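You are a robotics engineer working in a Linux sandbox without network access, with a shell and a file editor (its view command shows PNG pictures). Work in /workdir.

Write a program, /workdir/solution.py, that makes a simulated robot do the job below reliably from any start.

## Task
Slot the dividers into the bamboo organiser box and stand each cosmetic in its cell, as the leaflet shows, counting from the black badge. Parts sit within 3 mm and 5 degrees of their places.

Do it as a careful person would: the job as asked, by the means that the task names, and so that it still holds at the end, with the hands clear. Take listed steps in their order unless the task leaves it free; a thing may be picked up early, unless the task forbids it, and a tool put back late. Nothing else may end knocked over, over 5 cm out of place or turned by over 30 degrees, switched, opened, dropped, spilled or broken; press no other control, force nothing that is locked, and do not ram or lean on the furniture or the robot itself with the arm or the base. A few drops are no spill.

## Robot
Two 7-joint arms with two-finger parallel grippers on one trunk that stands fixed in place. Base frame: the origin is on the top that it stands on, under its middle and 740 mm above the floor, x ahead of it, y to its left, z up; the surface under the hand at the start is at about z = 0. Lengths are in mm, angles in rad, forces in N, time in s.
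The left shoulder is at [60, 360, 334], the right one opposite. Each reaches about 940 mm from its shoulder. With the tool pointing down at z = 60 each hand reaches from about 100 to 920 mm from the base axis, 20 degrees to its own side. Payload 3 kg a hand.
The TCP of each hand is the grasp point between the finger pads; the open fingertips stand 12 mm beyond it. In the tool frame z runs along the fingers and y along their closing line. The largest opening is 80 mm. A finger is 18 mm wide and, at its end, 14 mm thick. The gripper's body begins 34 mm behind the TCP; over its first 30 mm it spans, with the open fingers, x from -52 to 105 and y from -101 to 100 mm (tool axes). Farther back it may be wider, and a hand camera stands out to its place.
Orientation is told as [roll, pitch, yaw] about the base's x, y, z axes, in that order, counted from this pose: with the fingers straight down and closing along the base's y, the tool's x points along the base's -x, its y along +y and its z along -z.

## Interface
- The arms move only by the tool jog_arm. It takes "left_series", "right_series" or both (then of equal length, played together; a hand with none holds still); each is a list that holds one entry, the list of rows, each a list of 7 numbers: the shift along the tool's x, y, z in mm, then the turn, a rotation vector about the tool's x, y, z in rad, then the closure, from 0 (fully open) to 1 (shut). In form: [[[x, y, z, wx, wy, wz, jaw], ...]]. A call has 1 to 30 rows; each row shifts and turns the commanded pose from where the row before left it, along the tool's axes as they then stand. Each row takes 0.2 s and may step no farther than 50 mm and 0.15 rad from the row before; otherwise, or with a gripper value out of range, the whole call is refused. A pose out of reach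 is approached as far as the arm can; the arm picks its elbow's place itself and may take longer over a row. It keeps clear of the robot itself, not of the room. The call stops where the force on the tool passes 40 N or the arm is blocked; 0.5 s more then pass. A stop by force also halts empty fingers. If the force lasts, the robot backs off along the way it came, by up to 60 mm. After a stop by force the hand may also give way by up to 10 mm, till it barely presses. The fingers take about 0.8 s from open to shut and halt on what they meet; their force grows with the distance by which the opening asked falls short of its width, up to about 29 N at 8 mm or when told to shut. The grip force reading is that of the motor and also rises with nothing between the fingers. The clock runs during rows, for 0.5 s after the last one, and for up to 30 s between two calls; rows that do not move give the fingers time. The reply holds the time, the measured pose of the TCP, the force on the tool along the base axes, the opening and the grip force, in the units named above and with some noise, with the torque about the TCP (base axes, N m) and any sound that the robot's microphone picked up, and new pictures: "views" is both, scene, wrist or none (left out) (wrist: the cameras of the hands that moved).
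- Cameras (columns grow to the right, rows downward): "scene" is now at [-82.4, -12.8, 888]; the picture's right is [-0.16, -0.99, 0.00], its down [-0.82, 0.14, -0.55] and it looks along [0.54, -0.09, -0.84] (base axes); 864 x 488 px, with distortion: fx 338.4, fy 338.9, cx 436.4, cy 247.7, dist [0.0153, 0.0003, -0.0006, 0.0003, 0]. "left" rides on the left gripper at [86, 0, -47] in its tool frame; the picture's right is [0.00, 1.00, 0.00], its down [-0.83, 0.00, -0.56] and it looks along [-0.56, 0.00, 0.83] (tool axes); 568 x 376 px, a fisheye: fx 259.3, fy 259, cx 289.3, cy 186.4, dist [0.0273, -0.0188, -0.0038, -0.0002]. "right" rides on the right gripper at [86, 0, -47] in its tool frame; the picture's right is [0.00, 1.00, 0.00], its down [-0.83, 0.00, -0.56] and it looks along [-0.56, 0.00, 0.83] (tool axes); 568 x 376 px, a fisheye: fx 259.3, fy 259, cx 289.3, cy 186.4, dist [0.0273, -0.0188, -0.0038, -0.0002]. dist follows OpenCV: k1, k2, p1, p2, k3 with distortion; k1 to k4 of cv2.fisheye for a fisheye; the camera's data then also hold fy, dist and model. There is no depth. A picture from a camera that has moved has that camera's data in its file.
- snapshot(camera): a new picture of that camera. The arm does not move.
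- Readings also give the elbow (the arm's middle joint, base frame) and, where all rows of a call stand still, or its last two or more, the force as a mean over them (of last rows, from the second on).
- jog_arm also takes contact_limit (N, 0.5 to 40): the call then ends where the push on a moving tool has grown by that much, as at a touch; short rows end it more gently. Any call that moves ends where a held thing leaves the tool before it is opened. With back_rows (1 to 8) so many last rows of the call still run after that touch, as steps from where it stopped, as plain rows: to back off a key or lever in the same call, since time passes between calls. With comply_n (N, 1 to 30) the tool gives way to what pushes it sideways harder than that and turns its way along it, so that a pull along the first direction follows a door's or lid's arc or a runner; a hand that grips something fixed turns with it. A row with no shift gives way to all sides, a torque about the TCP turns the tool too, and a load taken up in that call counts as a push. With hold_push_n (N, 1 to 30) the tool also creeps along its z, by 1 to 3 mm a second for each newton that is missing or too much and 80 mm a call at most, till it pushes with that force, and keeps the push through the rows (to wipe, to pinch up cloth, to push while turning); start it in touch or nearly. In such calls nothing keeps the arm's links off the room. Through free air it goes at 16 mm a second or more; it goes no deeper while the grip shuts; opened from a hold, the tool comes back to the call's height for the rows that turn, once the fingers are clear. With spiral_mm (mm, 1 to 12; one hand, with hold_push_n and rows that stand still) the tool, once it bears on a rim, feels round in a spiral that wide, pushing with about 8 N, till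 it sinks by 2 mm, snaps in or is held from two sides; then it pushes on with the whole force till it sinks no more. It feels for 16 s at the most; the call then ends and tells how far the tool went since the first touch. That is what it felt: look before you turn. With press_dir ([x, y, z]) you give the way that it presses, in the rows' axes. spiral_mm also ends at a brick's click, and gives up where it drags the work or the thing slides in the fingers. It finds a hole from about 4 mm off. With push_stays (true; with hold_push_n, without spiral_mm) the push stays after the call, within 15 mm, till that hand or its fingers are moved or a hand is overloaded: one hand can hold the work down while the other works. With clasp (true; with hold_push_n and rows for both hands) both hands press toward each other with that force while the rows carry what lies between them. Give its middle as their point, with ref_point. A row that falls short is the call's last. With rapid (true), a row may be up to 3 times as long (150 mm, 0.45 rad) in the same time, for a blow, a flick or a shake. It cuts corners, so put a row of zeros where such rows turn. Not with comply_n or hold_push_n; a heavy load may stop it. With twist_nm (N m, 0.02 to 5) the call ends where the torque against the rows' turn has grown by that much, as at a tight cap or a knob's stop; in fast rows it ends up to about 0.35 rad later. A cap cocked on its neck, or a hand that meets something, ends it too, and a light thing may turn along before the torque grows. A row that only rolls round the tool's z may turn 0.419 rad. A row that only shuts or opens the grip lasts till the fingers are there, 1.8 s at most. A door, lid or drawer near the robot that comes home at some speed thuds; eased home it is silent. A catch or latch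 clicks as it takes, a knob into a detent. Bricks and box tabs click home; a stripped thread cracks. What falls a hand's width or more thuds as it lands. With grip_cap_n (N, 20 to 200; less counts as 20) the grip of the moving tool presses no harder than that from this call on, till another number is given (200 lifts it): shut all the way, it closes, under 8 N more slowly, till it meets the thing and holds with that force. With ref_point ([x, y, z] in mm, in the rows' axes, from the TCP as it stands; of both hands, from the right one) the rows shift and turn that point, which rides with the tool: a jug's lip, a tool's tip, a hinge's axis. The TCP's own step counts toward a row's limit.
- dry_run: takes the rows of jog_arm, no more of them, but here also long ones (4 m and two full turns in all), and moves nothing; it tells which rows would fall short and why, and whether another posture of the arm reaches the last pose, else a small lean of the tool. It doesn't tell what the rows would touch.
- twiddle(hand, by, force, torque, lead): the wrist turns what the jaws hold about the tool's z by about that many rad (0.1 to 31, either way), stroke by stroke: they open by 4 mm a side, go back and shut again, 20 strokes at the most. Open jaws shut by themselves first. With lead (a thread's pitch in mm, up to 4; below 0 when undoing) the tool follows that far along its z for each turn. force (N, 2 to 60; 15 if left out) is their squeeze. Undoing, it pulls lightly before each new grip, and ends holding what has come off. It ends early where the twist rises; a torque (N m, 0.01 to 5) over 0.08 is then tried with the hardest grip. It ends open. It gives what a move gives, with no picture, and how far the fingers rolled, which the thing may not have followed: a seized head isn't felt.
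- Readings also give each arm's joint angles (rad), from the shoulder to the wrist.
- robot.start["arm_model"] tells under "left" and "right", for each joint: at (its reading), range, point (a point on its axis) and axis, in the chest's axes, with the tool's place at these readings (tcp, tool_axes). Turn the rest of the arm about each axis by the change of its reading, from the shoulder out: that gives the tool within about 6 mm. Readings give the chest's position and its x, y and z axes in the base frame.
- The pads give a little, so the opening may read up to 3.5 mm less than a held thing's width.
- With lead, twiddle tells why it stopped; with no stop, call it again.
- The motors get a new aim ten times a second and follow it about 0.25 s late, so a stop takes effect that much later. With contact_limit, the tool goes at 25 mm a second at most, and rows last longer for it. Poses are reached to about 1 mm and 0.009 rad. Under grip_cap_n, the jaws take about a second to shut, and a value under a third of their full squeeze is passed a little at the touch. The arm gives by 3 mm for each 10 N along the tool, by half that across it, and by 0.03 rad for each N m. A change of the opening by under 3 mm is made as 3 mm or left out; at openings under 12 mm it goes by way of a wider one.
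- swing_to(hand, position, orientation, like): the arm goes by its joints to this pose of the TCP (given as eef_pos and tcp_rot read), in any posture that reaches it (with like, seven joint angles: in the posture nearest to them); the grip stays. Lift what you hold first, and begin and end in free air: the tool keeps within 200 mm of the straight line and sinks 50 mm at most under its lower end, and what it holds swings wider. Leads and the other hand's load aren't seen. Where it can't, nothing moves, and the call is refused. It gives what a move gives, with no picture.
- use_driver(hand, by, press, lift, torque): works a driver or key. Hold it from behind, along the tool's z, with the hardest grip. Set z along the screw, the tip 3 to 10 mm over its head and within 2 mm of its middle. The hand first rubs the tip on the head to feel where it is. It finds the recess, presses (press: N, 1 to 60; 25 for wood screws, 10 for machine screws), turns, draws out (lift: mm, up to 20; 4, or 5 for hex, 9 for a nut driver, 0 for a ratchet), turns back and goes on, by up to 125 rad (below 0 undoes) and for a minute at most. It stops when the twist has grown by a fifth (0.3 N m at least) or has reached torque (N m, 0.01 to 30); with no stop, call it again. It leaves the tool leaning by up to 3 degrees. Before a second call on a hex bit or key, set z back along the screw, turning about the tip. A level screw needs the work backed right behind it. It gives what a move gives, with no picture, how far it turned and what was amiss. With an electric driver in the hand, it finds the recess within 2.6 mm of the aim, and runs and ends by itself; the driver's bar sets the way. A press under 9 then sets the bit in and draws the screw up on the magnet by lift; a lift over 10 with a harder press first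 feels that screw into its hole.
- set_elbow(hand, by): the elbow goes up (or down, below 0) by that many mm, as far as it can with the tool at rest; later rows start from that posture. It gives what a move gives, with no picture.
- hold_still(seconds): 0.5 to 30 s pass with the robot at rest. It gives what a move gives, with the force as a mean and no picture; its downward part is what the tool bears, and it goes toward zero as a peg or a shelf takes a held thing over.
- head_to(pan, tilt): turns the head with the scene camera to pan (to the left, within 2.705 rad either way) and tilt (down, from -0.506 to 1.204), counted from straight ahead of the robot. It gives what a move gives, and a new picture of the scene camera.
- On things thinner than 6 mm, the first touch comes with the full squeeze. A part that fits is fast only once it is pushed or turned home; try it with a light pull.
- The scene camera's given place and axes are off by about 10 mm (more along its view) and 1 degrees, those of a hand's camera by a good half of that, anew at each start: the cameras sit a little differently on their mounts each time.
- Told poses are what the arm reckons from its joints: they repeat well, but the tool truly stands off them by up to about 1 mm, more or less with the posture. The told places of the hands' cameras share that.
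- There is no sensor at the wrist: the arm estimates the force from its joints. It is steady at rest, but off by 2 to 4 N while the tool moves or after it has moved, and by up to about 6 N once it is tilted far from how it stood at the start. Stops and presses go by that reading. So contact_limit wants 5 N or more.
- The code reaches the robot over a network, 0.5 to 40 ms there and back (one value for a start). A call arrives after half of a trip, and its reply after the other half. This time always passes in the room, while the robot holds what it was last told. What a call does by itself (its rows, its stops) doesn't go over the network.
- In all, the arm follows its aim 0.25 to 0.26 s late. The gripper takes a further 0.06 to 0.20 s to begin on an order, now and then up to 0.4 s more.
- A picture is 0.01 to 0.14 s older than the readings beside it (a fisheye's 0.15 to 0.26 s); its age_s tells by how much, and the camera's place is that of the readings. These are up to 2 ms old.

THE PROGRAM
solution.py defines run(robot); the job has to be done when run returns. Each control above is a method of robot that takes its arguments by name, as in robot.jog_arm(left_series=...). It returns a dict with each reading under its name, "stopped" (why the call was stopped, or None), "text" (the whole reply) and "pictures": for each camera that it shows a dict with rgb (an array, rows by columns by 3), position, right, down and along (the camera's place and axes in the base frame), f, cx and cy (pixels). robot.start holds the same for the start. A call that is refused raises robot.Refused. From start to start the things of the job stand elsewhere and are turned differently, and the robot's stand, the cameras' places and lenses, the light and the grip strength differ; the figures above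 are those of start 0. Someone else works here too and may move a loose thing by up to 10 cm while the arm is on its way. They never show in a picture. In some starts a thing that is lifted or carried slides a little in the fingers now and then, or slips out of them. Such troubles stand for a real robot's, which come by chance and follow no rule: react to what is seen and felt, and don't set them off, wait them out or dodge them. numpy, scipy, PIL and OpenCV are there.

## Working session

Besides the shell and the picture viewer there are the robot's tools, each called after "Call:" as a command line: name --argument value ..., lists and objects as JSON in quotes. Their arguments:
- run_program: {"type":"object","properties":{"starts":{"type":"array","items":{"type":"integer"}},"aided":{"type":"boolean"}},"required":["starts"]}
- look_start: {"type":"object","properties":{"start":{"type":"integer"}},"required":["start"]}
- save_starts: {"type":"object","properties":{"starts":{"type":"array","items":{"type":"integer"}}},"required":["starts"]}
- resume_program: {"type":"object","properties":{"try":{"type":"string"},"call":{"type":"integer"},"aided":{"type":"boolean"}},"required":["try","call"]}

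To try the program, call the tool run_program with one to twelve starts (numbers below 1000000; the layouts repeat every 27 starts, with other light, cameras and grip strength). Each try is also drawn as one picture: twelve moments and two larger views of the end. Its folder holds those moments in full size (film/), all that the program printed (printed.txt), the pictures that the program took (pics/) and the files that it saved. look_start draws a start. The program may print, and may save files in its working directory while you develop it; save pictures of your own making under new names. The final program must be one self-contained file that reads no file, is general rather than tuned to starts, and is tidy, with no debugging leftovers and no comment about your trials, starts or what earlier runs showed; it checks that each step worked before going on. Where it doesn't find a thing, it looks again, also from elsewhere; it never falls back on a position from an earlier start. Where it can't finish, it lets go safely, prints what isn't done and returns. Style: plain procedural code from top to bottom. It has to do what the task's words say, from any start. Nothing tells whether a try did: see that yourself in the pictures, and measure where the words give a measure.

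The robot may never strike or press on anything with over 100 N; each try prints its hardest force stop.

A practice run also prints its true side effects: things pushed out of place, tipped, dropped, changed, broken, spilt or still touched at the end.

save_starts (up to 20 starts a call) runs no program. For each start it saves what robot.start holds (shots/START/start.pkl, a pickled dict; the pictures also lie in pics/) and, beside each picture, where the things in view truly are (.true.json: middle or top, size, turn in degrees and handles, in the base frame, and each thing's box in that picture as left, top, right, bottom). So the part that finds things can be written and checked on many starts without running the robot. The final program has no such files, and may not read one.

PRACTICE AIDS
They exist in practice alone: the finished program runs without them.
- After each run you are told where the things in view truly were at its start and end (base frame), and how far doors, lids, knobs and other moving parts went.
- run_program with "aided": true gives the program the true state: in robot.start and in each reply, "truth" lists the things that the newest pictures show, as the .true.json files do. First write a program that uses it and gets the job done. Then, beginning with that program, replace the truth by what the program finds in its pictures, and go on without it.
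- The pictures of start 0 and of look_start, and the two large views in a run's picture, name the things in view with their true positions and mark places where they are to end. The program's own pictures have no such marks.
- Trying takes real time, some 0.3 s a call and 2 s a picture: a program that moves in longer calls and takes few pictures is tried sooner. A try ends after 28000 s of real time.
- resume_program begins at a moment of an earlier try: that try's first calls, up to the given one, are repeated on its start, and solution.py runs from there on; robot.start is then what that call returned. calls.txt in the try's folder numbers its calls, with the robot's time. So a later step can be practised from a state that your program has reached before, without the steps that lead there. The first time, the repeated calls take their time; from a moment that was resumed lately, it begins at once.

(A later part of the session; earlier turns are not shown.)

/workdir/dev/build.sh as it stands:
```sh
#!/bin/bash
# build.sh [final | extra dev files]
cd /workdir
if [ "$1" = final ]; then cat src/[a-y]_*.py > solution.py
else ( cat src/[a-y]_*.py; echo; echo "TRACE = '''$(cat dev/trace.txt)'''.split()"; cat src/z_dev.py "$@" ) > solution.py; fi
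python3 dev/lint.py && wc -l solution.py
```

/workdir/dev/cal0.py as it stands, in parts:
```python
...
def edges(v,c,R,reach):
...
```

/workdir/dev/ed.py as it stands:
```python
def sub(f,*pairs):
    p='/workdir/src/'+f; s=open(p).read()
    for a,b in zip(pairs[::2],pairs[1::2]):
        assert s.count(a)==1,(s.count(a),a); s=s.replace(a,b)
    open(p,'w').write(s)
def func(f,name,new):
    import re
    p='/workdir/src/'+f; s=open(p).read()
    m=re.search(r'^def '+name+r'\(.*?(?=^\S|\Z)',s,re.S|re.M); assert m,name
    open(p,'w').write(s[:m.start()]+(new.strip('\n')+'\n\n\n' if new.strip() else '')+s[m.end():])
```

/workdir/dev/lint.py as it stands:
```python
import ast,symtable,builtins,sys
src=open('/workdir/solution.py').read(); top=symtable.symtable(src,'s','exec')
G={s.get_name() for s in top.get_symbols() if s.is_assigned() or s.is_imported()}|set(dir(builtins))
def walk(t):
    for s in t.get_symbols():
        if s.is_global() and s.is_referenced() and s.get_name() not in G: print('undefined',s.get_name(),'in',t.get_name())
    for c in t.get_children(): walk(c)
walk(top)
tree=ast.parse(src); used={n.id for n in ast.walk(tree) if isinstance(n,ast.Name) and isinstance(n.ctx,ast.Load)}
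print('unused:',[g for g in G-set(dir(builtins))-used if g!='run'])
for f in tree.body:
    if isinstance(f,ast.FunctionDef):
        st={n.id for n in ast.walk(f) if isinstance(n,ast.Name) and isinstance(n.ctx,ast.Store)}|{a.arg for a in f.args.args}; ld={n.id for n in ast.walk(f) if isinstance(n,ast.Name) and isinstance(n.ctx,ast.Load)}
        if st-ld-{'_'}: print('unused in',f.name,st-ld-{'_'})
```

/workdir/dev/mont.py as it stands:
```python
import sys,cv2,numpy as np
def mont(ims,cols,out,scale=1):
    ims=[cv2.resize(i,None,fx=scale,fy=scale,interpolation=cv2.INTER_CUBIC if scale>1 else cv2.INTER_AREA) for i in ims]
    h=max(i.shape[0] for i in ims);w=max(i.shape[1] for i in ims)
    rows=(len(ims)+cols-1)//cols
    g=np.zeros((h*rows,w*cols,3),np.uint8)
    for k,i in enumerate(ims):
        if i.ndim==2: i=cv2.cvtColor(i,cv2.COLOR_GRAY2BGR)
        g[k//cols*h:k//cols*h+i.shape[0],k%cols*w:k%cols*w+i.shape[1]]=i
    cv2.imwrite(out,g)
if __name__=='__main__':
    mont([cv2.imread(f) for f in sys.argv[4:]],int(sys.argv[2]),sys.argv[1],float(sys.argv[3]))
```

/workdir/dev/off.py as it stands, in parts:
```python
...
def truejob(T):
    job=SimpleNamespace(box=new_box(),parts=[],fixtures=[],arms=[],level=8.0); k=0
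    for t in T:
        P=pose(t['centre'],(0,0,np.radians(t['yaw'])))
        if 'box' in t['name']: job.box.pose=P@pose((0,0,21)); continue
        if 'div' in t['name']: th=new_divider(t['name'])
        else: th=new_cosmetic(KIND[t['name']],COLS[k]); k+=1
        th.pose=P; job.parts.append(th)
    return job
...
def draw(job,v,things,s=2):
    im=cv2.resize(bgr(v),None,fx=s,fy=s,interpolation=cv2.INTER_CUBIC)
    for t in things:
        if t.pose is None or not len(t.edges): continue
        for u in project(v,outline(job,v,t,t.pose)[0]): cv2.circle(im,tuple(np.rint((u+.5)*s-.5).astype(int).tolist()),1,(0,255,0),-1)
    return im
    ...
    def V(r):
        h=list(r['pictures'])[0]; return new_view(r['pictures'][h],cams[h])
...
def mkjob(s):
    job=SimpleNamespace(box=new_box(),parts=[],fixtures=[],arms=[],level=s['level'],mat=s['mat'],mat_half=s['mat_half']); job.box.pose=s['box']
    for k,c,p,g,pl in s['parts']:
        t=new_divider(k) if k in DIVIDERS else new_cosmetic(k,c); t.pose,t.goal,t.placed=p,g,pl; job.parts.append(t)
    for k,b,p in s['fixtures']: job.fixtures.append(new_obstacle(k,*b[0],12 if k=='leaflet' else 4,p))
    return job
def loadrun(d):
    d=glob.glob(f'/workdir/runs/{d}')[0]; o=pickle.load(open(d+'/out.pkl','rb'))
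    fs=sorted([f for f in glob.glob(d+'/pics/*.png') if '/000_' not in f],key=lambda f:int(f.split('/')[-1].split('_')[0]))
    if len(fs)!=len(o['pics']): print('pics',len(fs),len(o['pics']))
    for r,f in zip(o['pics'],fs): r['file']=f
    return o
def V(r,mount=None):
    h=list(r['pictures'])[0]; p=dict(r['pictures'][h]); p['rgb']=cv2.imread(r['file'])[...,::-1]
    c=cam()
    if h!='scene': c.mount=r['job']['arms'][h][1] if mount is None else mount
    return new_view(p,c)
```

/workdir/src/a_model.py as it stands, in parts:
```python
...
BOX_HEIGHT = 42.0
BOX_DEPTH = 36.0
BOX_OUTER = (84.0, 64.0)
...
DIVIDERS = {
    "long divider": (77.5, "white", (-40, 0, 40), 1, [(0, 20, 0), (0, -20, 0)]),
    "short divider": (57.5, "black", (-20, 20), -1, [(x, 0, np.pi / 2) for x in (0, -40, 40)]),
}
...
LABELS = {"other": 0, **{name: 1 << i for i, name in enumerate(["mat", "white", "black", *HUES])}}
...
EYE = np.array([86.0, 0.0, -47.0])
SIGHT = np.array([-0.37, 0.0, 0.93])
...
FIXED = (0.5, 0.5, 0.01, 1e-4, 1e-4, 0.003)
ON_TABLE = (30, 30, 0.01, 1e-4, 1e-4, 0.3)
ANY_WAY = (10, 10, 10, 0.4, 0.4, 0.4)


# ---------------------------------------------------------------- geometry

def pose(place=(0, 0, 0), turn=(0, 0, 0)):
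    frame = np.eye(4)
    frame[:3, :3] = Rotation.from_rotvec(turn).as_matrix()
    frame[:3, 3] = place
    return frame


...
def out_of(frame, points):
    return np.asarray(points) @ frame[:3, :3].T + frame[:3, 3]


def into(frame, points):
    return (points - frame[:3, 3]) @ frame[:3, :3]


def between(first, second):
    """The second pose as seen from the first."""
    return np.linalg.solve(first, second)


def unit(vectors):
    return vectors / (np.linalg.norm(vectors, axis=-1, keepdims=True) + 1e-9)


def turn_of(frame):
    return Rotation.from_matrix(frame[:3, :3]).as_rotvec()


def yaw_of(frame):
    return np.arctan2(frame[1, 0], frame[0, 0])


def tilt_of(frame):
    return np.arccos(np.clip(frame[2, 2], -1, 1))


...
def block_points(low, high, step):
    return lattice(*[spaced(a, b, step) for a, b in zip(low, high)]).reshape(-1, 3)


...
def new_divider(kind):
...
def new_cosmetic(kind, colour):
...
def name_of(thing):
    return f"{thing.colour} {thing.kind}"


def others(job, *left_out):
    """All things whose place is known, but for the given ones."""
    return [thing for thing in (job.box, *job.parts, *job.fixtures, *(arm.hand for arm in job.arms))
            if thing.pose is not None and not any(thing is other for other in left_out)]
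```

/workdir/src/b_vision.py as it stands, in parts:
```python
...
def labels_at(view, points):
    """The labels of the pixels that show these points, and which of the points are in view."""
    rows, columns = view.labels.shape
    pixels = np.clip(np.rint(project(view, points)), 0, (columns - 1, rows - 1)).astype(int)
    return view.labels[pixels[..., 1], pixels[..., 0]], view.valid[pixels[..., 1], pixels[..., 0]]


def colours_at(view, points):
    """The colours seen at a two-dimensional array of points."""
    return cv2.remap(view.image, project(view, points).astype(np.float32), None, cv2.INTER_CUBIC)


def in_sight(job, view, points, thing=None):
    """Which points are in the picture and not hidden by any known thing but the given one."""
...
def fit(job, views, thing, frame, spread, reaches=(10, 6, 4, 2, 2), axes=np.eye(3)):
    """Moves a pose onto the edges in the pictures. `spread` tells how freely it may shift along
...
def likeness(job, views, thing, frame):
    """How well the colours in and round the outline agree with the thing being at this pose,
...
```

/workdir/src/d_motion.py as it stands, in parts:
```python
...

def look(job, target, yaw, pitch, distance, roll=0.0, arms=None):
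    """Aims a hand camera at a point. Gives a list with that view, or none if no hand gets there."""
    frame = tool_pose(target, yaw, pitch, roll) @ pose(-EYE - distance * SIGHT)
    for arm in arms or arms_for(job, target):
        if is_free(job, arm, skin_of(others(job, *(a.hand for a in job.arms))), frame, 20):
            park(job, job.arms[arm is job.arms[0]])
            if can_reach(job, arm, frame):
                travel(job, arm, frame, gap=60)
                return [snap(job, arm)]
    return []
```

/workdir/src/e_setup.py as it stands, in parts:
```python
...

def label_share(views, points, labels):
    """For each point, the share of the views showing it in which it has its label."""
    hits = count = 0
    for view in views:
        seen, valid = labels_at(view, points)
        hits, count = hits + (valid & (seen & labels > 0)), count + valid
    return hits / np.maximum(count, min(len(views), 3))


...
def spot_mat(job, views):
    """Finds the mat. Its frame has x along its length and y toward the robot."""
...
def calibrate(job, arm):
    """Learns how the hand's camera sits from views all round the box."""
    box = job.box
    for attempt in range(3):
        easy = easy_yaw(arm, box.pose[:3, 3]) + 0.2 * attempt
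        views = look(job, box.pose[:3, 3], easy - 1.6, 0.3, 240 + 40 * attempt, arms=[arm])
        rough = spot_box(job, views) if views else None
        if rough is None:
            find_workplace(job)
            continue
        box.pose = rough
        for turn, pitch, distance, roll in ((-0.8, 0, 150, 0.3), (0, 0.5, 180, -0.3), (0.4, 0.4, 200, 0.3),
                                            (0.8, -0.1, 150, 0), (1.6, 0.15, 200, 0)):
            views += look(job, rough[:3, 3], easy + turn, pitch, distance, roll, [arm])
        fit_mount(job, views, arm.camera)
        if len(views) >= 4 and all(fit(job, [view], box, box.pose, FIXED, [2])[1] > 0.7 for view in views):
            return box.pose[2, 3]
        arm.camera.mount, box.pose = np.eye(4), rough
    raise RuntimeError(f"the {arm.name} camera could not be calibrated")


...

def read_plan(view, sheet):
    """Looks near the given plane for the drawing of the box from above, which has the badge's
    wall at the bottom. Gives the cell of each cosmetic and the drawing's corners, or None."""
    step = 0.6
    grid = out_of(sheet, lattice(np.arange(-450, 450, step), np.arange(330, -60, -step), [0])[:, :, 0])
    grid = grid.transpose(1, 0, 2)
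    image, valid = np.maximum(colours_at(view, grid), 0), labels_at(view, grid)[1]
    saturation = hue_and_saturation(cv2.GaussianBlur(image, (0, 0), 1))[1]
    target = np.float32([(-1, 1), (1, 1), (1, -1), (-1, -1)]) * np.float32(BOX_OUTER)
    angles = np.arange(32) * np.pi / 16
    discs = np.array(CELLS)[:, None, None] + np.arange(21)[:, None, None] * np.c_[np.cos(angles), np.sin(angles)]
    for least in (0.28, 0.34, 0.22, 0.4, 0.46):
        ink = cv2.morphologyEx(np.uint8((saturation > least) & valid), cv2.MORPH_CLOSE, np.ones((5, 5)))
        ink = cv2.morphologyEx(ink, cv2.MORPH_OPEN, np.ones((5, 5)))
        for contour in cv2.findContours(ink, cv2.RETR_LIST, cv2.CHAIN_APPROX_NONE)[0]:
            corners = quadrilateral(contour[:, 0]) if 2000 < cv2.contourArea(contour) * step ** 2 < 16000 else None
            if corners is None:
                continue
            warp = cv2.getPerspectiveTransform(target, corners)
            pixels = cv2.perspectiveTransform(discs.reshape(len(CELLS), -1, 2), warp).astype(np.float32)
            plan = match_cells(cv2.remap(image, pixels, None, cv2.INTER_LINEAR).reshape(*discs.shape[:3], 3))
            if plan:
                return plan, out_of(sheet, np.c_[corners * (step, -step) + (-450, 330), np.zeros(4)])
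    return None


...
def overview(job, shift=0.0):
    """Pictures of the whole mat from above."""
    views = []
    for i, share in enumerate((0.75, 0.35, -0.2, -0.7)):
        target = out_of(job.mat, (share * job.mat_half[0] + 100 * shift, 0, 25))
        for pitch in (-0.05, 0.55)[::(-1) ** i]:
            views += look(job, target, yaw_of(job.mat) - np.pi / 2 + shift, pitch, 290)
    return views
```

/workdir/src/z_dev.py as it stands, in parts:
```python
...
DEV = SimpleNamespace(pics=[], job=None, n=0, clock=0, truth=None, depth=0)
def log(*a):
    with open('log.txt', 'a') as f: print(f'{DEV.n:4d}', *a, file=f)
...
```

View /workdir/dev/m.png

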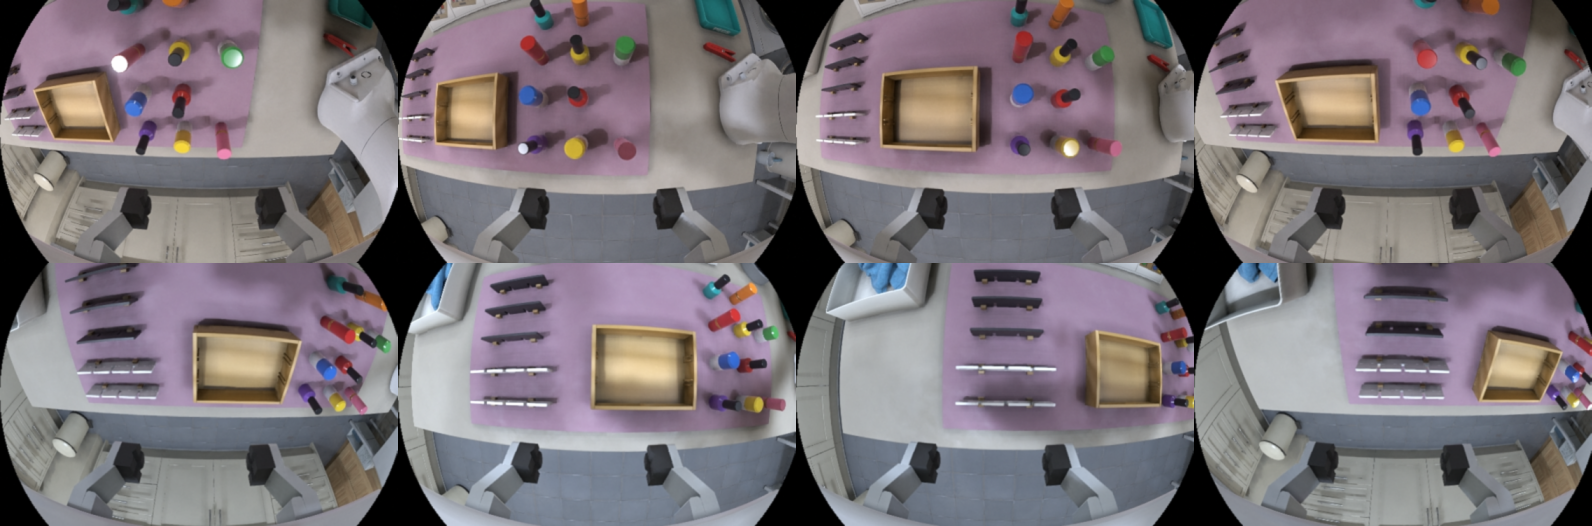

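```bash
cd /workdir && python3 - <<'E'
exec(open('dev/ed.py').read())
func('e_setup.py','label_share','')
func('e_setup.py','on_mat','')
sub('e_setup.py','100 * shift, 0, 25))','100 * shift, 25, 25))','shift, pitch, 290)','shift, pitch, 300)')
E
cat > src/c_search.py <<'E'
# ---------------------------------------------------------------- finding parts

def label_share(views, points, labels):
    """For each point, the share of the views showing it in which it has its label."""
    hits = count = 0
    for view in views:
        seen, valid = labels_at(view, points)
        hits, count = hits + (valid & (seen & labels > 0)), count + valid
    return hits / np.maximum(count, min(len(views), 3))


def on_mat(job, points, margin):
    return (np.abs(into(job.mat, points)[..., :2]) < job.mat_half + margin).all(-1)


def over_box(job, points, margin=0):
    return (np.abs(into(job.box.pose, points)[..., :2]) < np.add(BOX_OUTER, margin)).all(-1)


def taken(job, points, part, margin):
    """Which points lie within a known thing other than the part."""
    within = np.zeros(len(points), bool)
    for thing in others(job, part):
        local = into(thing.pose, points)[:, None]
        within |= ((local > thing.blocks[:, 0] - margin) & (local < thing.blocks[:, 1] + margin)).all(2).any(1)
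    return within


def foot_of(part, frame):
    return out_of(frame, part.edges[:, :3])[:, 2].min()


def guess_poses(job, views, part):
    """A few rough poses at which the part would cover pixels of its colours in all views."""
    half = job.mat_half + (0 if part.kind in DIVIDERS else 150)
    grid = out_of(job.mat, block_points((*-half, 3), (*half, 63), 6))
    grid = grid[label_share(views, grid, LABELS[part.colour]) > 0.25]
    grid = grid[~taken(job, grid, part, 3)]
    if not len(grid):
        return []
    weight = label_share(views, grid, LABELS[part.colour]) ** 6
    _, patch, crowd = np.unique(grid[:, :2] // 40, axis=0, return_inverse=True, return_counts=True)
    weight /= np.sqrt(crowd[patch.ravel()] + 10)
    dice, count = job.dice, 4000
    skin = dice.choice(part.skin[part.skin[:, 6] > 0], 48, replace=False)
    halo = skin[:16, :3] + 9 * skin[:16, 3:6] + 9 * unit(skin[:16, :3] / part.blocks.max((0, 1)))
    probes, labels = np.vstack([skin[:, :3] - 2 * skin[:, 3:6], halo]), np.r_[skin[:, 6], skin[:16, 6]].astype(int)

    def rate(places, turns):
        points = places[:, None] + probes @ turns.transpose(0, 2, 1)
        share = label_share(views, points, labels)
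        return (share * (points[..., 2] > job.level - 10))[:, :48].mean(1) - 0.7 * share[:, 48:].mean(1)

    angles = dice.uniform((-np.pi, -0.6, -np.pi), (np.pi, 0.6, np.pi), (count, 3))
    angles[:count * 3 // 4, :2] = dice.choice([(0, 0), (np.pi / 2, 0)], count * 3 // 4)
    turns = Rotation.from_euler("xyz", angles).as_matrix()
    anchors = dice.choice(part.skin[part.skin[:, 6] == LABELS[part.colour], :3], count) * (0.4, 0.4, 1)
    places = dice.choice(grid, count, p=weight / weight.sum()) - (turns @ anchors[..., None])[..., 0]
    scores = rate(places, turns)
    for stride, kept in zip(np.geomspace(9, 0.7, 40), np.geomspace(400, 60, 40).astype(int)):
        best = np.argsort(-scores)[:kept]
        places, turns, scores = places[best], turns[best], scores[best]
        steps = dice.normal(0, stride, (kept, 6)) * (dice.random((kept, 6)) < 0.4)
        steps[:, [0, 3]] *= 3 if part.kind in DIVIDERS else 1
        new_places = places + (turns @ steps[:, :3, None])[..., 0]
        new_turns = turns @ Rotation.from_rotvec(steps[:, 3:] / 35).as_matrix()
        new_scores = rate(new_places, new_turns)
        better = new_scores >= scores
        places[better], turns[better], scores[better] = new_places[better], new_turns[better], new_scores[better]
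    guesses = []
    for i in np.argsort(-scores):
        if all(np.linalg.norm(places[i] - guess[:3, 3]) > 10 for guess in guesses):
            guesses.append(pose(places[i], Rotation.from_matrix(turns[i]).as_rotvec()))
    return guesses[:6]


def right_way_up(job, views, part, frame):
    """Of a divider's pose and the same upside down, the one whose notches show in the pictures."""
    _, _, notches, side, _ = DIVIDERS[part.kind]
    probes = np.array([[(x + aside, 0, side * z) for aside in (0, -9, 9)] for x in notches for z in (5, 8, 11, 14)])

    def notch_contrast(candidate):
        contrast = [0.0]
        for view in views:
            points = out_of(candidate, probes + (0, np.sign(into(candidate, view.pose[:3, 3])[1]), 0))
            colours = colours_at(view, points)[in_sight(job, view, points[:, 0], part)]
            if abs(unit(into(candidate, view.pose[:3, 3]))[1]) > 0.3:
                contrast += list(np.linalg.norm(colours[:, 1:] - colours[:, :1], axis=2).min(1))
        return np.median(contrast)

    return max((frame, frame @ pose(turn=(np.pi, 0, 0))), key=lambda candidate: (
        notch_contrast(candidate) + 0.03 * candidate[2, 2]))


def refit(job, views, part, frame, reaches=(6, 4, 3, 2, 2)):
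    """Fits a part freely to several views. Gives its pose and the confidence in it, from 0 to 1."""
    frame, match = fit(job, views, part, frame, ANY_WAY, reaches)
    if part.kind in DIVIDERS:
        frame = right_way_up(job, views, part, frame)
    floor = job.level + (BOX_HEIGHT - BOX_DEPTH) * over_box(job, frame[:3, 3])
    if tilt_of(frame) < 0.07 and abs(frame[2, 3] - part.height / 2 - floor) < 3:
        frame = pose((*frame[:2, 3], floor + part.height / 2), (0, 0, yaw_of(frame)))
        frame, match = fit(job, views, part, frame, ON_TABLE, (3, 2, 2))
    if foot_of(part, frame) < job.level - 15 or taken(job, out_of(frame, part.skin[:, :3]), part, 0).mean() > 0.3:
        return frame, 0.0
    return frame, match * (likeness(job, views, part, frame) or 0)


def search(job, views, part):
    """Gives the part the pose that suits the pictures best, or none."""
    fits = [] if part.pose is None else [refit(job, views, part, part.pose)]
    if not fits or fits[0][1] < SURE:
        fits += [refit(job, views, part, guess) for guess in guess_poses(job, views, part)]
    frame, confidence = max(fits, key=lambda found: found[1], default=(None, 0))
    part.pose = frame if confidence > LIKELY else None
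    return [round(float(c), 2) for _, c in fits]


E
python3 - <<'E'
exec(open('/workdir/dev/ed.py').read())
sub('a_model.py','''0.4, 0.4, 0.4)
''','''0.4, 0.4, 0.4)
# Confidence in a fit: enough to go by, and enough to look no further.
LIKELY, SURE = 0.25, 0.45
''')
E
sed -i 's/arms=\[\],/arms=[],dice=np.random.default_rng(0),/' dev/off.py
cat > dev/t.py <<'E'
exec(open('/workdir/dev/off.py').read())
for d in('009_start2','009_start7'):
    o=loadrun(d); job=mkjob(o['job']); T=truejob(o['truth']); vs=[V(r) for r in o['pics'] if 'overview' in r['stack']]
    print(spot_mat(job,vs),job.mat[:3,3],job.mat_half)
    job.parts=truejob(o['truth']).parts
    for p in job.parts: p.pose=None
    for p in job.parts[::-1]:
        t=time.time(); c=search(job,vs,p)
        e=None if p.pose is None else min([p.pose[:3,3]-q.pose[:3,3] for q in T.parts if name_of(q)==name_of(p)],key=np.linalg.norm)
        q=new_divider(p.kind) if p.kind in DIVIDERS else new_cosmetic(p.kind,p.colour)
        print(name_of(p),c,e,p.pose is not None and round(np.degrees(tilt_of(p.pose))),round(time.time()-t,1),'ghost',max(search(job,vs,q)+[0]))
E
python3 dev/t.py
```

```text
True [506.   -98.     7.69] [340. 166.]
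yellow balm [0.52, 0.19, 0.55, 0.2, 0.3, 0.16] [ 1.57 -0.9  -0.31] 0 0.6 ghost 0.18
blue balm [0.61] [ 0.63 -0.53 -0.31] 0 0.4 ghost 0.15
green balm [0.56] [ 0.27 -0.06 -0.31] 0 0.4 ghost 0.0
orange lipstick [0.65, 0.67] [ 0.26 -0.12 -0.31] 0 0.5 ghost 0.45
red lipstick [0.6, 0.61, 0.29] [ 0.55 -0.23 -0.31] 0 0.6 ghost 0.31
pink lipstick [0.83, 0.84] [ 1.44 -0.34 -0.31] 0 0.5 ghost 0.0
yellow varnish [0.57, 0.57, 0.57, 0.0, 0.0, 0.09] [ 0.16 -0.1  -0.31] 0 0.8 ghost 0.11
purple varnish [0.65, 0.66] [ 1.05 -0.89 -0.31] 0 0.6 ghost 0.0
teal varnish [0.64, 0.64, 0.0, 0.0, 0.23, 0.13] [ 0.33  0.19 -0.31] 0 0.7 ghost 0.2
red varnish [0.58] [ 0.58 -0.33 -0.31] 0 0.5 ghost 0.08
black short divider [0.52, 0.21, 0.26, 0.13, 0.09, 0.09] [-1.05  1.33 -0.31] 0 0.8 ghost 0.31
black short divider [0.0, 0.0, 0.23, 0.47, 0.13, 0.16] [-4.27  2.2  -6.6 ] 7 0.7 ghost 0.26
black short divider [0.23, 0.15, 0.17, 0.26, 0.16, 0.15] [150.16 172.31  42.57] 47 0.7 ghost 0.46
white long divider [0.16, 0.0, 0.0, 0.0, 0.0, 0.0] None False 0.7 ghost 0.15
white long divider [0.47, 0.43, 0.21, 0.22, 0.16, 0.01] [ 1.24 -2.72 -5.96] 8 0.9 ghost 0.23
True [427.68 -66.64   7.44] [339.39 165.73]
yellow balm [0.38, 0.39, 0.43, 0.24] [-0.97 -1.36  2.63] 3 0.5 ghost 0.1
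blue balm [0.45] [-0.22 -1.13  0.2 ] 4 0.4 ghost 0.1
green balm [0.52, 0.51] [ 0.53 -1.21 -0.56] 0 0.4 ghost 0.0
orange lipstick [0.58] [ 0.98 -2.28 -0.56] 0 0.4 ghost 0.0
red lipstick [0.0, 0.52, 0.0, 0.38] [-269.59  216.06  -31.09] 98 0.5 ghost 0.43
pink lipstick [0.53, 0.54] [-0.42 -0.26 -0.56] 0 0.5 ghost 0.0
yellow varnish [0.42, 0.42, 0.17, 0.26, 0.41, 0.42] [ 0.67 -0.41 -0.56] 0 0.9 ghost 0.09
purple varnish [0.4] [-3.71 -1.53 -0.56] 0 0.5 ghost 0.0
teal varnish [0.5, 0.14] [-0.03 -3.65 -0.56] 0 0.5 ghost 0.2
red varnish [0.42, 0.16, 0.11, 0.13, 0.14, 0.17] [ 0.42  0.   -0.56] 0 0.6 ghost 0.26
black short divider [0.48, 0.57, 0.55, 0.49, 0.31, 0.36] [ 2.48  0.97 -0.62] 5 0.8 ghost 0.37
black short divider [0.0, 0.0, 0.0, 0.0, 0.39, 0.03] [-0.59 -2.64 -9.95] 6 0.6 ghost 0.45
black short divider [0.0, 0.0, 0.0, 0.4, 0.0, 0.15] [ 2.09  1.66 -0.56] 0 0.7 ghost 0.0
white long divider [0.06, 0.02, 0.01, 0.14, 0.22, 0.0] None False 0.8 ghost 0.25
white long divider [0.26, 0.2, 0.05, 0.12, 0.19, 0.05] [-16.35  16.82   3.48] 1 0.8 ghost 0.19
```

```bash
cd /workdir && cat > dev/t2.py <<'E'
exec(open('/workdir/dev/off.py').read())
ims=[]
for d in('009_start2','009_start7'):
    o=loadrun(d); job=mkjob(o['job']); T=truejob(o['truth']); job.parts=T.parts
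    print({h:(a[1][:3,3],np.degrees(turn_of(a[1]))) for h,a in o['job']['arms'].items()})
    vs=[]
    for r in o['pics']:
        if 'overview' not in r['stack']: continue
        v=V(r); vs.append(v); f,m=fit(job,[v],job.box,job.box.pose,ON_TABLE)
        print(list(r['pictures']),f[:2,3]-T.box.pose[:2,3],round(m,2),np.array([fit(job,[v],p,p.pose,FIXED,[2])[1] for p in job.parts]))
    print(np.array([likeness(job,vs,p,p.pose) for p in job.parts]))
    ims+=[draw(job,vs[1],job.parts+[job.box])[:520,150:950],draw(job,vs[6],job.parts)[:520,350:850],cv2.resize(sum(((vs[6].labels&LABELS[k])>0)[...,None]*np.uint8(c) for k,c in(('mat',(0,0,200)),('white',(0,200,0)),('black',(200,0,0)))),None,fx=2,fy=2)[:520,350:850]]
cv2.imwrite('/workdir/dev/m.png',np.vstack([np.hstack(ims[:3]),np.hstack(ims[3:])]))
E
python3 dev/t2.py
```

```text
{'left': (array([-4.75, -0.43, -4.72]), array([-0.39,  0.02,  0.  ])), 'right': (array([ 5.3 , -4.7 ,  3.05]), array([ 0.36, -0.46,  0.39]))}
['left'] [-0.33 -0.62] 0.67 [0.11 0.5  0.7  0.75 0.   0.95 0.92 1.   0.93 0.98 0.95 0.89 0.79 0.86 0.69]
['left'] [ 0.17 -0.17] 0.87 [0.6  0.7  0.53 0.7  0.84 0.93 0.95 0.89 0.92 0.75 1.   0.97 0.91 0.79 0.9 ]
['left'] [-0.07 -1.03] 0.96 [0.67 0.72 0.61 0.92 0.91 0.96 0.89 0.95 0.9  1.   0.91 0.98 0.9  0.97 0.55]
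['left'] [-0.5  -0.83] 0.75 [0.28 0.71 0.88 0.8  0.83 0.96 0.92 1.   0.72 1.   1.   0.97 0.78 0.84 0.98]
['right'] [-0.25 -0.04] 0.77 [0.74 0.78 0.55 0.51 0.57 0.9  0.89 1.   0.91 0.93 1.   0.98 0.87 0.78 0.89]
['right'] [-0.54  0.47] 1.0 [0.71 0.57 0.47 0.59 0.71 0.98 0.83 0.93 0.84 0.95 0.92 0.77 0.73 0.9  0.83]
['right'] [1.93 0.24] 0.92 [0.87 0.76 0.95 0.97 0.93 0.   0.47 0.6  0.38 0.   0.56 0.67 0.   0.6  0.47]
['right'] [ 2.27 -0.06] 0.67 [0.75 0.89 0.79 0.59 0.89 0.53 1.   0.81 0.   0.55 0.74 0.   0.   0.75 0.52]
[0.75 0.84 0.55 0.62 0.61 0.67 0.78 0.68 0.68 0.84 0.71 0.78 0.77 0.73 0.64]
{'left': (array([-1.65,  0.63,  2.02]), array([-0.23, -0.09, -0.06])), 'right': (array([3.13, 5.02, 1.96]), array([-0.34,  0.27, -0.9 ]))}
['left'] [2.59 0.8 ] 0.73 [0.94 0.46 0.26 0.   0.   0.94 0.79 0.97 0.88 0.97 0.91 0.97 0.69 0.74 0.84]
['left'] [2.14 0.74] 0.89 [0.51 0.36 0.22 0.14 0.   0.7  0.13 0.85 0.73 0.88 0.53 0.71 0.69 0.62 0.95]
['left'] [1.06 0.52] 0.99 [0.37 0.51 0.18 0.83 0.49 0.93 0.89 0.89 0.94 0.95 0.98 1.   0.9  0.88 0.71]
['left'] [1.43 0.62] 0.77 [0.87 0.49 0.32 0.36 0.23 0.96 0.97 0.94 0.86 0.97 0.82 0.95 0.86 0.83 0.83]
['right'] [-1.47 -0.12] 0.96 [0.6  0.45 0.47 0.3  0.2  0.18 0.18 0.19 0.22 0.24 0.58 0.   0.46 0.5  0.22]
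['right'] [-1.02 -0.54] 1.0 [0.65 0.82 0.32 0.61 0.45 0.1  0.15 0.15 0.18 0.13 0.23 0.   0.2  0.59 0.31]
['right'] [-2.75 -2.23] 0.94 [0.66 0.65 0.97 0.97 0.99 0.   0.   0.13 0.   0.   0.   0.   0.   0.37 0.08]
['right'] [-3.09 -2.72] 0.83 [0.97 0.94 0.75 0.91 0.   0.   0.   0.26 0.   0.5  0.   0.   0.   0.29 0.6 ]
[0.76 0.71 0.66 0.52 0.62 0.68 0.69 0.62 0.69 0.76 0.67 0.81 0.78 0.73 0.7 ]
```

View /workdir/dev/m.png

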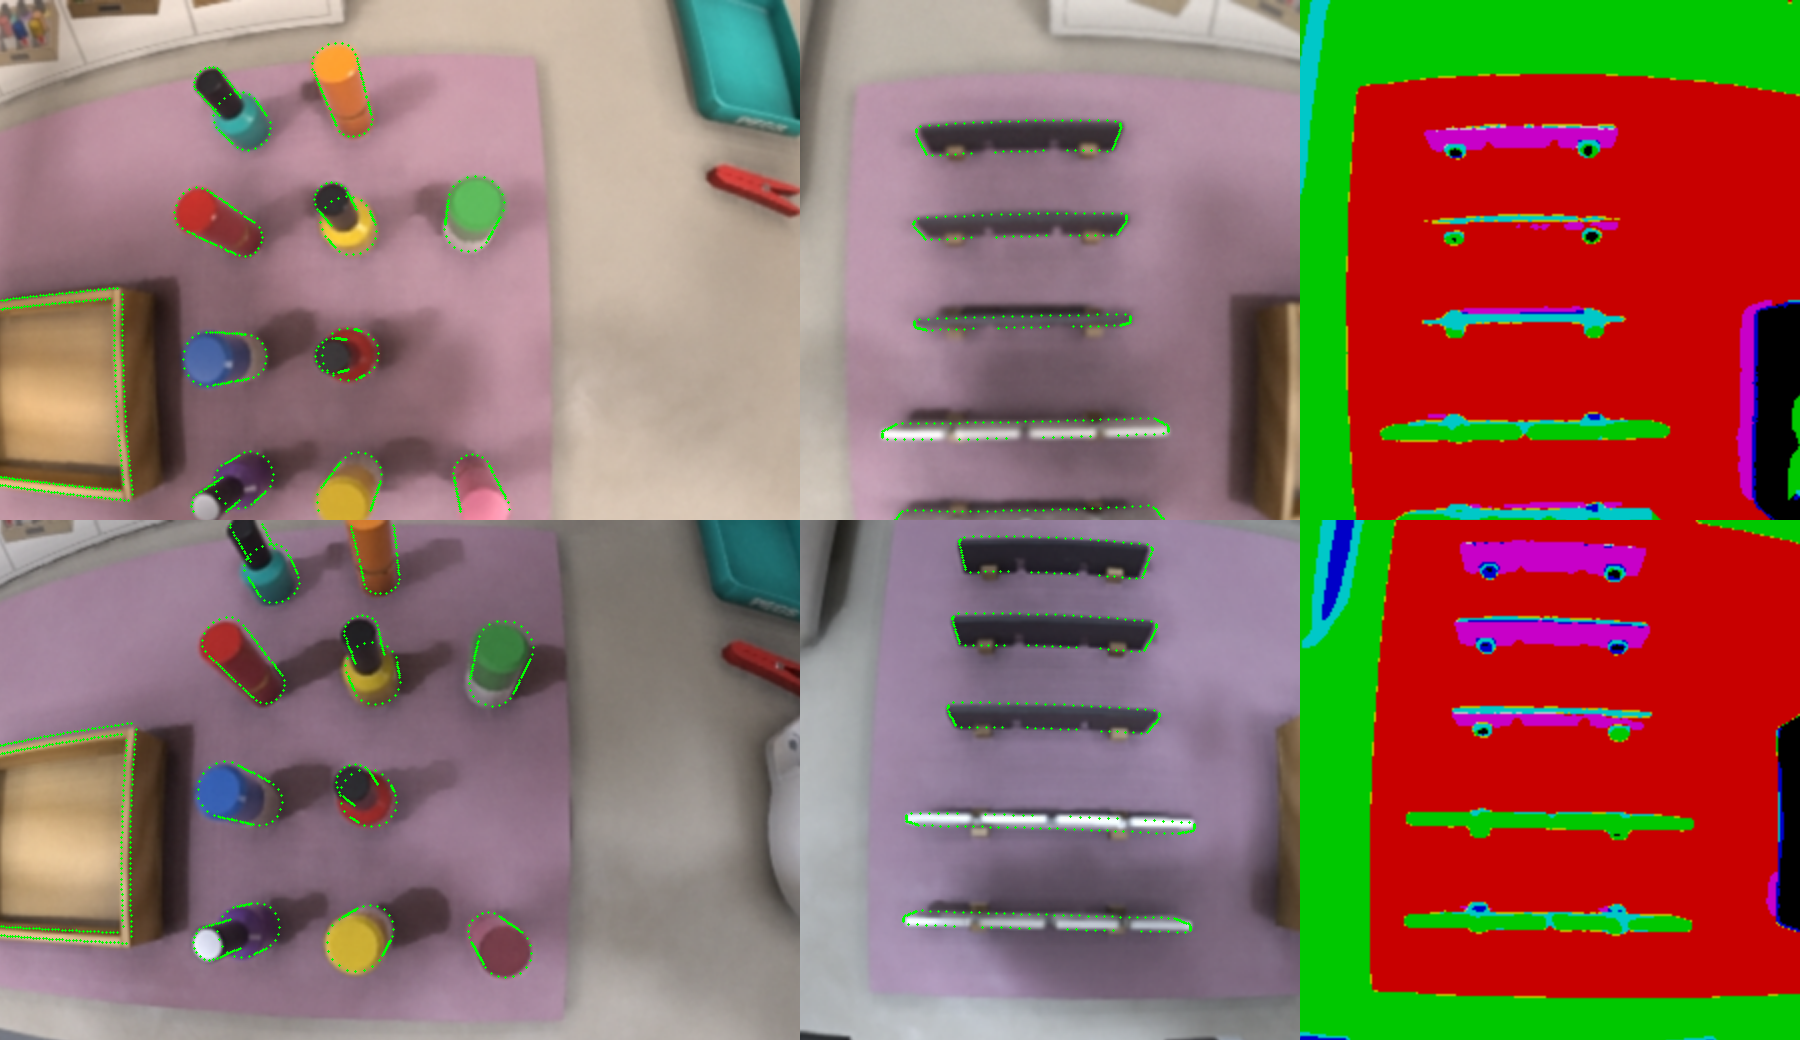

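```bash
cd /workdir && python3 - <<'E'
exec(open('dev/ed.py').read())
sub('d_motion.py','def look(job, target, yaw, pitch, distance, roll=0.0, arms=None):','def look(job, target, yaw, pitch, distance, arms=None, roll=0.0, aside=0.0):','pose(-EYE - distance * SIGHT)','pose((0, aside, 0) - EYE - distance * SIGHT)')
sub('e_setup.py','''        for turn, pitch, distance, roll in ((-0.8, 0, 150, 0.3), (0, 0.5, 180, -0.3), (0.4, 0.4, 200, 0.3),
                                            (0.8, -0.1, 150, 0), (1.6, 0.15, 200, 0)):
            views += look(job, rough[:3, 3], easy + turn, pitch, distance, roll, [arm])
''','''        for turn, pitch, distance, roll, aside in ((-1.4, 0, 150, 0, 0), (-0.7, 0, 190, 0.3, -70),
                                                   (0, 0.5, 190, -0.3, 70), (0.3, 0.1, 190, 0, 110),
                                                   (0.8, 0.1, 190, 0, -110), (1.6, 0, 150, 0, 0)):
            views += look(job, rough[:3, 3], easy + turn, pitch, distance, [arm], roll, aside)
''','40 * attempt, arms=[arm])','40 * attempt, [arm])')
func('e_setup.py','overview','''
def overview(job, turn=0.0):
    """Pictures of the whole mat from over both of its long edges."""
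    views = []
    for share, side in ((0.25, -1), (0.7, -1), (0.7, 1), (0.25, 1), (-0.2, 1), (-0.65, 1), (-0.65, -1), (-0.2, -1)):
        target = out_of(job.mat, (share * job.mat_half[0], 20 * side, 20))
        views += look(job, target, yaw_of(job.mat) - side * np.pi / 2 + turn, -0.1, 290)
    return views
''')
E
cat > dev/x1.py <<'E'
_snap = snap
def snap(job, arm):
    v = _snap(job, arm)
    if DEV.n < 40:
        a = arm.hand.pose; r = job.robot.hold_still(seconds=1.0); w = _snap(job, arm)
        g = [np.clip(x.image.mean(-1) * 120, 0, 255).astype(np.uint8) for x in (v, w)]
        p = cv2.goodFeaturesToTrack(g[0], 60, 0.05, 8, mask=v.valid.astype(np.uint8))
        q = cv2.calcOpticalFlowPyrLK(g[0], g[1], p, None)[0]
        d = between(v.told, w.told)
        log('settle px', np.median(q - p, axis=(0, 1)), np.median(np.linalg.norm(q - p, axis=2)).round(2), 'told', d[:3, 3], np.degrees(turn_of(d)), 'miss', between(arm.aim, a)[:3, 3], np.degrees(turn_of(between(arm.aim, a))))
        return w
    return v
E
sed -i 's/read_plan //' dev/trace.txt; dev/build.sh dev/x1.py
```

```text
unused: ['new_cosmetic', 'sys', 'new_divider', 'backed', 'STEPS', 'search', 'STRAIGHT_DOWN']
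unused in snap {'r'}
1012 solution.py
```

Call:
run_program --starts '[2,7]' --aided true

```text
start 2: the program ran to its end; ended at 147 s after 104 calls; force stops 0; side effects: none; picture: runs/010_start2/film.png
truly, at the start (base frame, mm): bamboo organiser box middle [560.0, -100.0, 29.0], turned 90.0 degrees; long divider middle [620.0, -330.0, 26.0], turned 90.0 degrees; long divider middle [565.0, -330.0, 26.0], turned 90.0 degrees; short divider middle [505.0, -330.0, 26.0], turned 90.0 degrees; short divider middle [450.0, -330.0, 26.0], turned 90.0 degrees; short divider middle [395.0, -330.0, 26.0], turned 90.0 degrees; nail varnish middle [540.0, 120.0, 45.0], turned 90.0 degrees; nail varnish middle [390.0, 50.0, 45.0], turned 90.0 degrees; nail varnish middle [615.0, 50.0, 45.0], turned 90.0 degrees; nail varnish middle [465.0, 120.0, 45.0], turned 90.0 degrees; lipstick tube middle [615.0, 190.0, 46.0], turned 90.0 degrees; lipstick tube middle [465.0, 50.0, 46.0], turned 90.0 degrees; lipstick tube middle [390.0, 120.0, 46.0], turned 90.0 degrees; balm stick middle [465.0, 190.0, 39.0], turned 90.0 degrees; balm stick middle [540.0, 50.0, 39.0], turned 90.0 degrees; balm stick middle [615.0, 120.0, 39.0], turned 90.0 degrees
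truly, at the end (base frame, mm): bamboo organiser box middle [560.0, -100.0, 29.0], turned 90.0 degrees; long divider middle [620.0, -330.0, 26.0], turned 90.0 degrees; long divider middle [565.0, -330.0, 26.0], turned 90.0 degrees; short divider middle [505.0, -330.0, 26.0], turned 90.0 degrees; short divider middle [450.0, -330.0, 26.0], turned 90.0 degrees; short divider middle [395.0, -330.0, 26.0], turned 90.0 degrees; nail varnish middle [540.0, 120.0, 45.0], turned 90.0 degrees; nail varnish middle [390.0, 50.0, 45.0], turned 90.0 degrees; nail varnish middle [615.0, 50.0, 45.0], turned 90.0 degrees; nail varnish middle [465.0, 120.0, 45.0], turned 90.0 degrees; lipstick tube middle [615.0, 190.0, 46.0], turned 90.0 degrees; lipstick tube middle [465.0, 50.0, 46.0], turned 90.0 degrees; lipstick tube middle [390.0, 120.0, 46.0], turned 90.0 degrees; balm stick middle [465.0, 190.0, 39.0], turned 90.0 degrees; balm stick middle [540.0, 50.0, 39.0], turned 90.0 degrees; balm stick middle [615.0, 120.0, 39.0], turned 90.0 degrees

start 7: the program ran to its end; ended at 29 s after 21 calls; force stops 0; side effects: none; picture: runs/010_start7/film.png
truly, at the start (base frame, mm): bamboo organiser box middle [467.0, -28.0, 29.0], turned 135.0 degrees; long divider middle [672.0, -148.0, 26.0], turned 135.0 degrees; long divider middle [633.0, -187.0, 26.0], turned 135.0 degrees; short divider middle [590.0, -230.0, 26.0], turned 135.0 degrees; short divider middle [552.0, -269.0, 26.0], turned 135.0 degrees; short divider middle [513.0, -308.0, 26.0], turned 135.0 degrees; nail varnish middle [297.0, 113.0, 45.0], turned 135.0 degrees; nail varnish middle [240.0, -42.0, 45.0], turned 135.0 degrees; nail varnish middle [400.0, 117.0, 45.0], turned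 135.0 degrees; nail varnish middle [244.0, 60.0, 45.0], turned 135.0 degrees; lipstick tube middle [301.0, 216.0, 46.0], turned 135.0 degrees; lipstick tube middle [293.0, 11.0, 46.0], turned 135.0 degrees; lipstick tube middle [191.0, 7.0, 46.0], turned 135.0 degrees; balm stick middle [194.0, 110.0, 39.0], turned 135.0 degrees; balm stick middle [346.0, 64.0, 39.0], turned 135.0 degrees; balm stick middle [350.0, 166.0, 39.0], turned 135.0 degrees
truly, at the end (base frame, mm): bamboo organiser box middle [467.0, -28.0, 29.0], turned 135.0 degrees; long divider middle [672.0, -148.0, 26.0], turned 135.0 degrees; long divider middle [633.0, -187.0, 26.0], turned 135.0 degrees; short divider middle [590.0, -230.0, 26.0], turned 135.0 degrees; short divider middle [552.0, -269.0, 26.0], turned 135.0 degrees; short divider middle [513.0, -308.0, 26.0], turned 135.0 degrees; nail varnish middle [297.0, 113.0, 45.0], turned 135.0 degrees; nail varnish middle [240.0, -42.0, 45.0], turned 135.0 degrees; nail varnish middle [400.0, 117.0, 45.0], turned 135.0 degrees; nail varnish middle [244.0, 60.0, 45.0], turned 135.0 degrees; lipstick tube middle [301.0, 216.0, 46.0], turned 135.0 degrees; lipstick tube middle [293.0, 11.0, 46.0], turned 135.0 degrees; lipstick tube middle [191.0, 7.0, 46.0], turned 135.0 degrees; balm stick middle [194.0, 110.0, 39.0], turned 135.0 degrees; balm stick middle [346.0, 64.0, 39.0], turned 135.0 degrees; balm stick middle [350.0, 166.0, 39.0], turned 135.0 degrees
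ution.py", line 802, in calibrate
    views += look(job, rough[:3, 3], easy + turn, pitch, distance, [arm], roll, aside)
             ~~~~^^^^^^^^^^^^^^^^^^^^^^^^^^^^^^^^^^^^^^^^^^^^^^^^^^^^^^^^^^^^^^^^^^^^^
  File "solution.py", line 723, in look
    travel(job, arm, frame, gap=60)
    ~~~~~~^^^^^^^^^^^^^^^^^^^^^^^^^
  File "solution.py", line 702, in travel
    return move(job, arm, *corners, goal, gap=gap)
  File "solution.py", line 651, in move
    raise RuntimeError(f"the {arm.name} hand did not get to its aim: {reply['stopped']}")
RuntimeError: the left hand did not get to its aim: None
```

```bash
cd /workdir && cut -c1-200 runs/010_start*/log.txt | grep -v spot_; sed -i 's/009_/010_/g' dev/t2.py dev/t.py; python3 dev/t2.py
```

```text
   9 settle px [-0.03 -0.01] 0.09 told [ 0.1 -0.  -0. ] [-0.  0.  0.] miss [ 0.06 -0.35  0.28] [0.06 0.08 0.06]
  14 settle px [ 0.37 -0.06] 0.44 told [-0.    0.11 -0.17] [ 0.01  0.   -0.  ] miss [ 0.36  0.32 -0.21] [-0.   -0.08 -0.03]
  19 settle px [ 0.35 -0.3 ] 0.46 told [ 0.13 -0.01  0.04] [ 0.   -0.03  0.02] miss [ 0.04  0.02 -0.27] [-0.    0.03 -0.1 ]
  20   dry look left hand would fall short: row 3 (row 3: the arm is stretched; short by 68.0 mm and 0.314 rad; no clear postu
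  25 settle px [-0.01  0.19] 0.25 told [-0.07  0.36 -0.26] [-0.05  0.01  0.05] miss [0.14 0.11 0.35] [0.08 0.   0.01]
  30 settle px [0.13 0.15] 0.22 told [-0. -0. -0.] [-0.   -0.02  0.01] miss [ 0.14 -0.12  0.  ] [0.12 0.04 0.01]
  35 settle px [0.04 1.14] 1.22 told [ 0.01 -0.22 -0.03] [ 0.   -0.    0.05] miss [-0.03 -0.06 -0.56] [-0.   -0.12 -0.11]
  35 calibrate (left) -> 50.60 1.5s
  41 settle px [0.22 0.13] 0.26 told [-0.    0.06 -0.19] [-0.01 -0.01  0.  ] miss [ 0.21 -0.03 -0.19] [ 0.07 -0.08 -0.09]
  59 calibrate (right) -> 49.86 1.3s
  65 find_badge () -> None 0.1s
  76 read_leaflet () -> ((-60,40),(-20,40),(20,40),(60,40),(-60,0),(-20,0),(60,0),(-60,-40),(20,-40),(60,-40)) 0.8s
 104 END clock 146.8 cpu 5 pics 34
   9 settle px [0.01 0.  ] 0.02 told [ 0.   -0.1  -0.03] [-0. -0. -0.] miss [0.18 0.01 0.03] [-0.16 -0.08 -0.01]
  14 settle px [0.03 0.07] 0.15 told [ 0.    0.06 -0.08] [ 0.01 -0.    0.02] miss [ 0.19 -0.1   0.  ] [-0.08  0.16 -0.09]
  19 settle px [0.2  0.12] 0.25 told [ 0.08 -0.06 -0.01] [ 0.   -0.02  0.  ] miss [0.15 0.35 0.05] [ 0.08  0.16 -0.13]
  21 ERR calibrate the left hand did not get to its aim: None
  21 Traceback (most recent call last):
  File "solution.py", line 996, in run
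    try: _run(Spy(robot))
         ~~~~^^^^^^^^^^^^
  File "solution.py", line 936, in run
    job.box.pose[2, 3] = np.mean([calibrate(job, arm) for arm in job.arms])
                                  ~~~~~~~~~^^^^^^^^^^
  File "solution.py", line 964, in g
    try: r = f(*a, **k)
             ~^^^^^^^^^
  File "solution.py", line 802, in calibrate
    views += look(job, rough[:3, 3], easy + turn, pitch, distance, [arm], roll, aside)
             ~~~~^^^^^^^^^^^^^^^^^^^^^^^^^^^^^^^^^^^^^^^^^^^^^^^^^^^^^^^^^^^^^^^^^^^^^
  File "solution.py", line 723, in look
    travel(job, arm, frame, gap=60)
    ~~~~~~^^^^^^^^^^^^^^^^^^^^^^^^^
  File "solution.py", line 702, in travel
    return move(job, arm, *corners, goal, gap=gap)
  File "solution.py", line 651, in move
    raise RuntimeError(f"the {arm.name} hand did not get to its aim: {reply['stopped']}")
RuntimeError: the left hand did not get to its aim: None

  21 END clock 28.6 cpu 2 pics 7
{'left': (array([-5.37, -0.06, -5.25]), array([-0.42,  0.15, -0.  ])), 'right': (array([ 5.68, -5.32,  2.72]), array([ 0.21, -0.42, -0.19]))}
['right'] [-0.3   0.75] 1.0 [0.73 0.85 0.92 0.92 0.95 0.95 0.93 0.88 0.96 0.95 0.98 1.   0.84 0.81 0.81]
['left'] [ 0.65 -0.92] 0.88 [0.   0.   0.9  0.92 0.95 0.95 1.   0.93 0.92 1.   1.   1.   0.9  0.86 0.93]
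['left'] [ 0.14 -0.91] 0.67 [0.2  0.27 0.74 0.82 0.   0.97 0.86 1.   0.92 1.   0.98 0.92 0.84 0.78 0.73]
['right'] [-1.06  0.36] 0.71 [0.12 0.43 0.86 0.86 0.8  1.   0.85 1.   0.94 1.   1.   1.   0.84 0.8  0.88]
['right'] [-0.9  -0.01] 0.76 [0.37 0.46 0.76 0.79 0.79 1.   0.97 1.   1.   0.98 1.   1.   0.84 0.88 0.96]
['right'] [-0.48 -0.01] 0.67 [0.43 0.74 0.92 0.71 0.68 0.92 0.95 0.9  1.   0.95 0.97 0.   0.   0.96 0.94]
['right'] [-0.19  0.57] 0.91 [0.98 0.83 1.   0.96 0.95 0.   0.95 0.   1.   0.   1.   0.95 0.8  0.78 0.  ]
['right'] [-0.24  0.44] 1.0 [0.98 0.8  0.97 0.95 0.95 0.97 0.89 0.97 0.91 0.   0.98 1.   0.79 0.81 0.74]
[0.68 0.82 0.69 0.74 0.67 0.67 0.71 0.7  0.75 0.95 0.76 0.82 0.77 0.77 0.75]
{'left': (array([0., 0., 0.]), array([0., 0., 0.])), 'right': (array([0., 0., 0.]), array([0., 0., 0.]))}
[None None None None None None None None None None None None None None None]Traceback (most recent call last):
  File "/workdir/dev/t2.py", line 12, in <module>
    ims+=[draw(job,vs[1],job.parts+[job.box])[:520,150:950],draw(job,vs[6],job.parts)[:520,350:850],cv2.resize(sum(((vs[6].labels&LABELS[k])>0)[...,None]*np.uint8(c) for k,c in(('mat',(0,0,200)),('white',(0,200,0)),('black',(200,0,0)))),None,fx=2,fy=2)[:520,350:850]]
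                   ~~^^^
IndexError: list index out of range
```

```bash
cd /workdir && tail -4 runs/010_start7/moves.txt; tail -4 runs/010_start7/calls.txt; cat > dev/x1.py <<'E'
def run(robot):
    log(robot.start['text'])
E
dev/build.sh dev/x1.py >/dev/null
```

```text
6 14.5 calibrate/look/travel left 1 [436.9, -13.9, 216.2] [0.004, 0.298, -3.103] [-1.6, -0.2, 0.6] 60.0 
11 19.1 calibrate/look/travel left 9 [438.6, -37.0, 139.5] [0.002, 0.004, -2.901] [-1.1, 1.0, 0.5] 60.0 
16 23.5 calibrate/look/travel left 11 [374.4, 19.4, 150.3] [0.298, 0.003, -2.199] [-2.6, 0.1, -0.3] 60.0 
21 28.6 calibrate/look/travel left 15 [571.7, -90.5, 149.8] [-0.323, 0.48, -1.597] [0.0, -1.4, 0.4] 60.0 
18 25.1 s hold_still
19 25.1 s snapshot
20 25.2 s dry_run
21 28.6 s jog_arm
```

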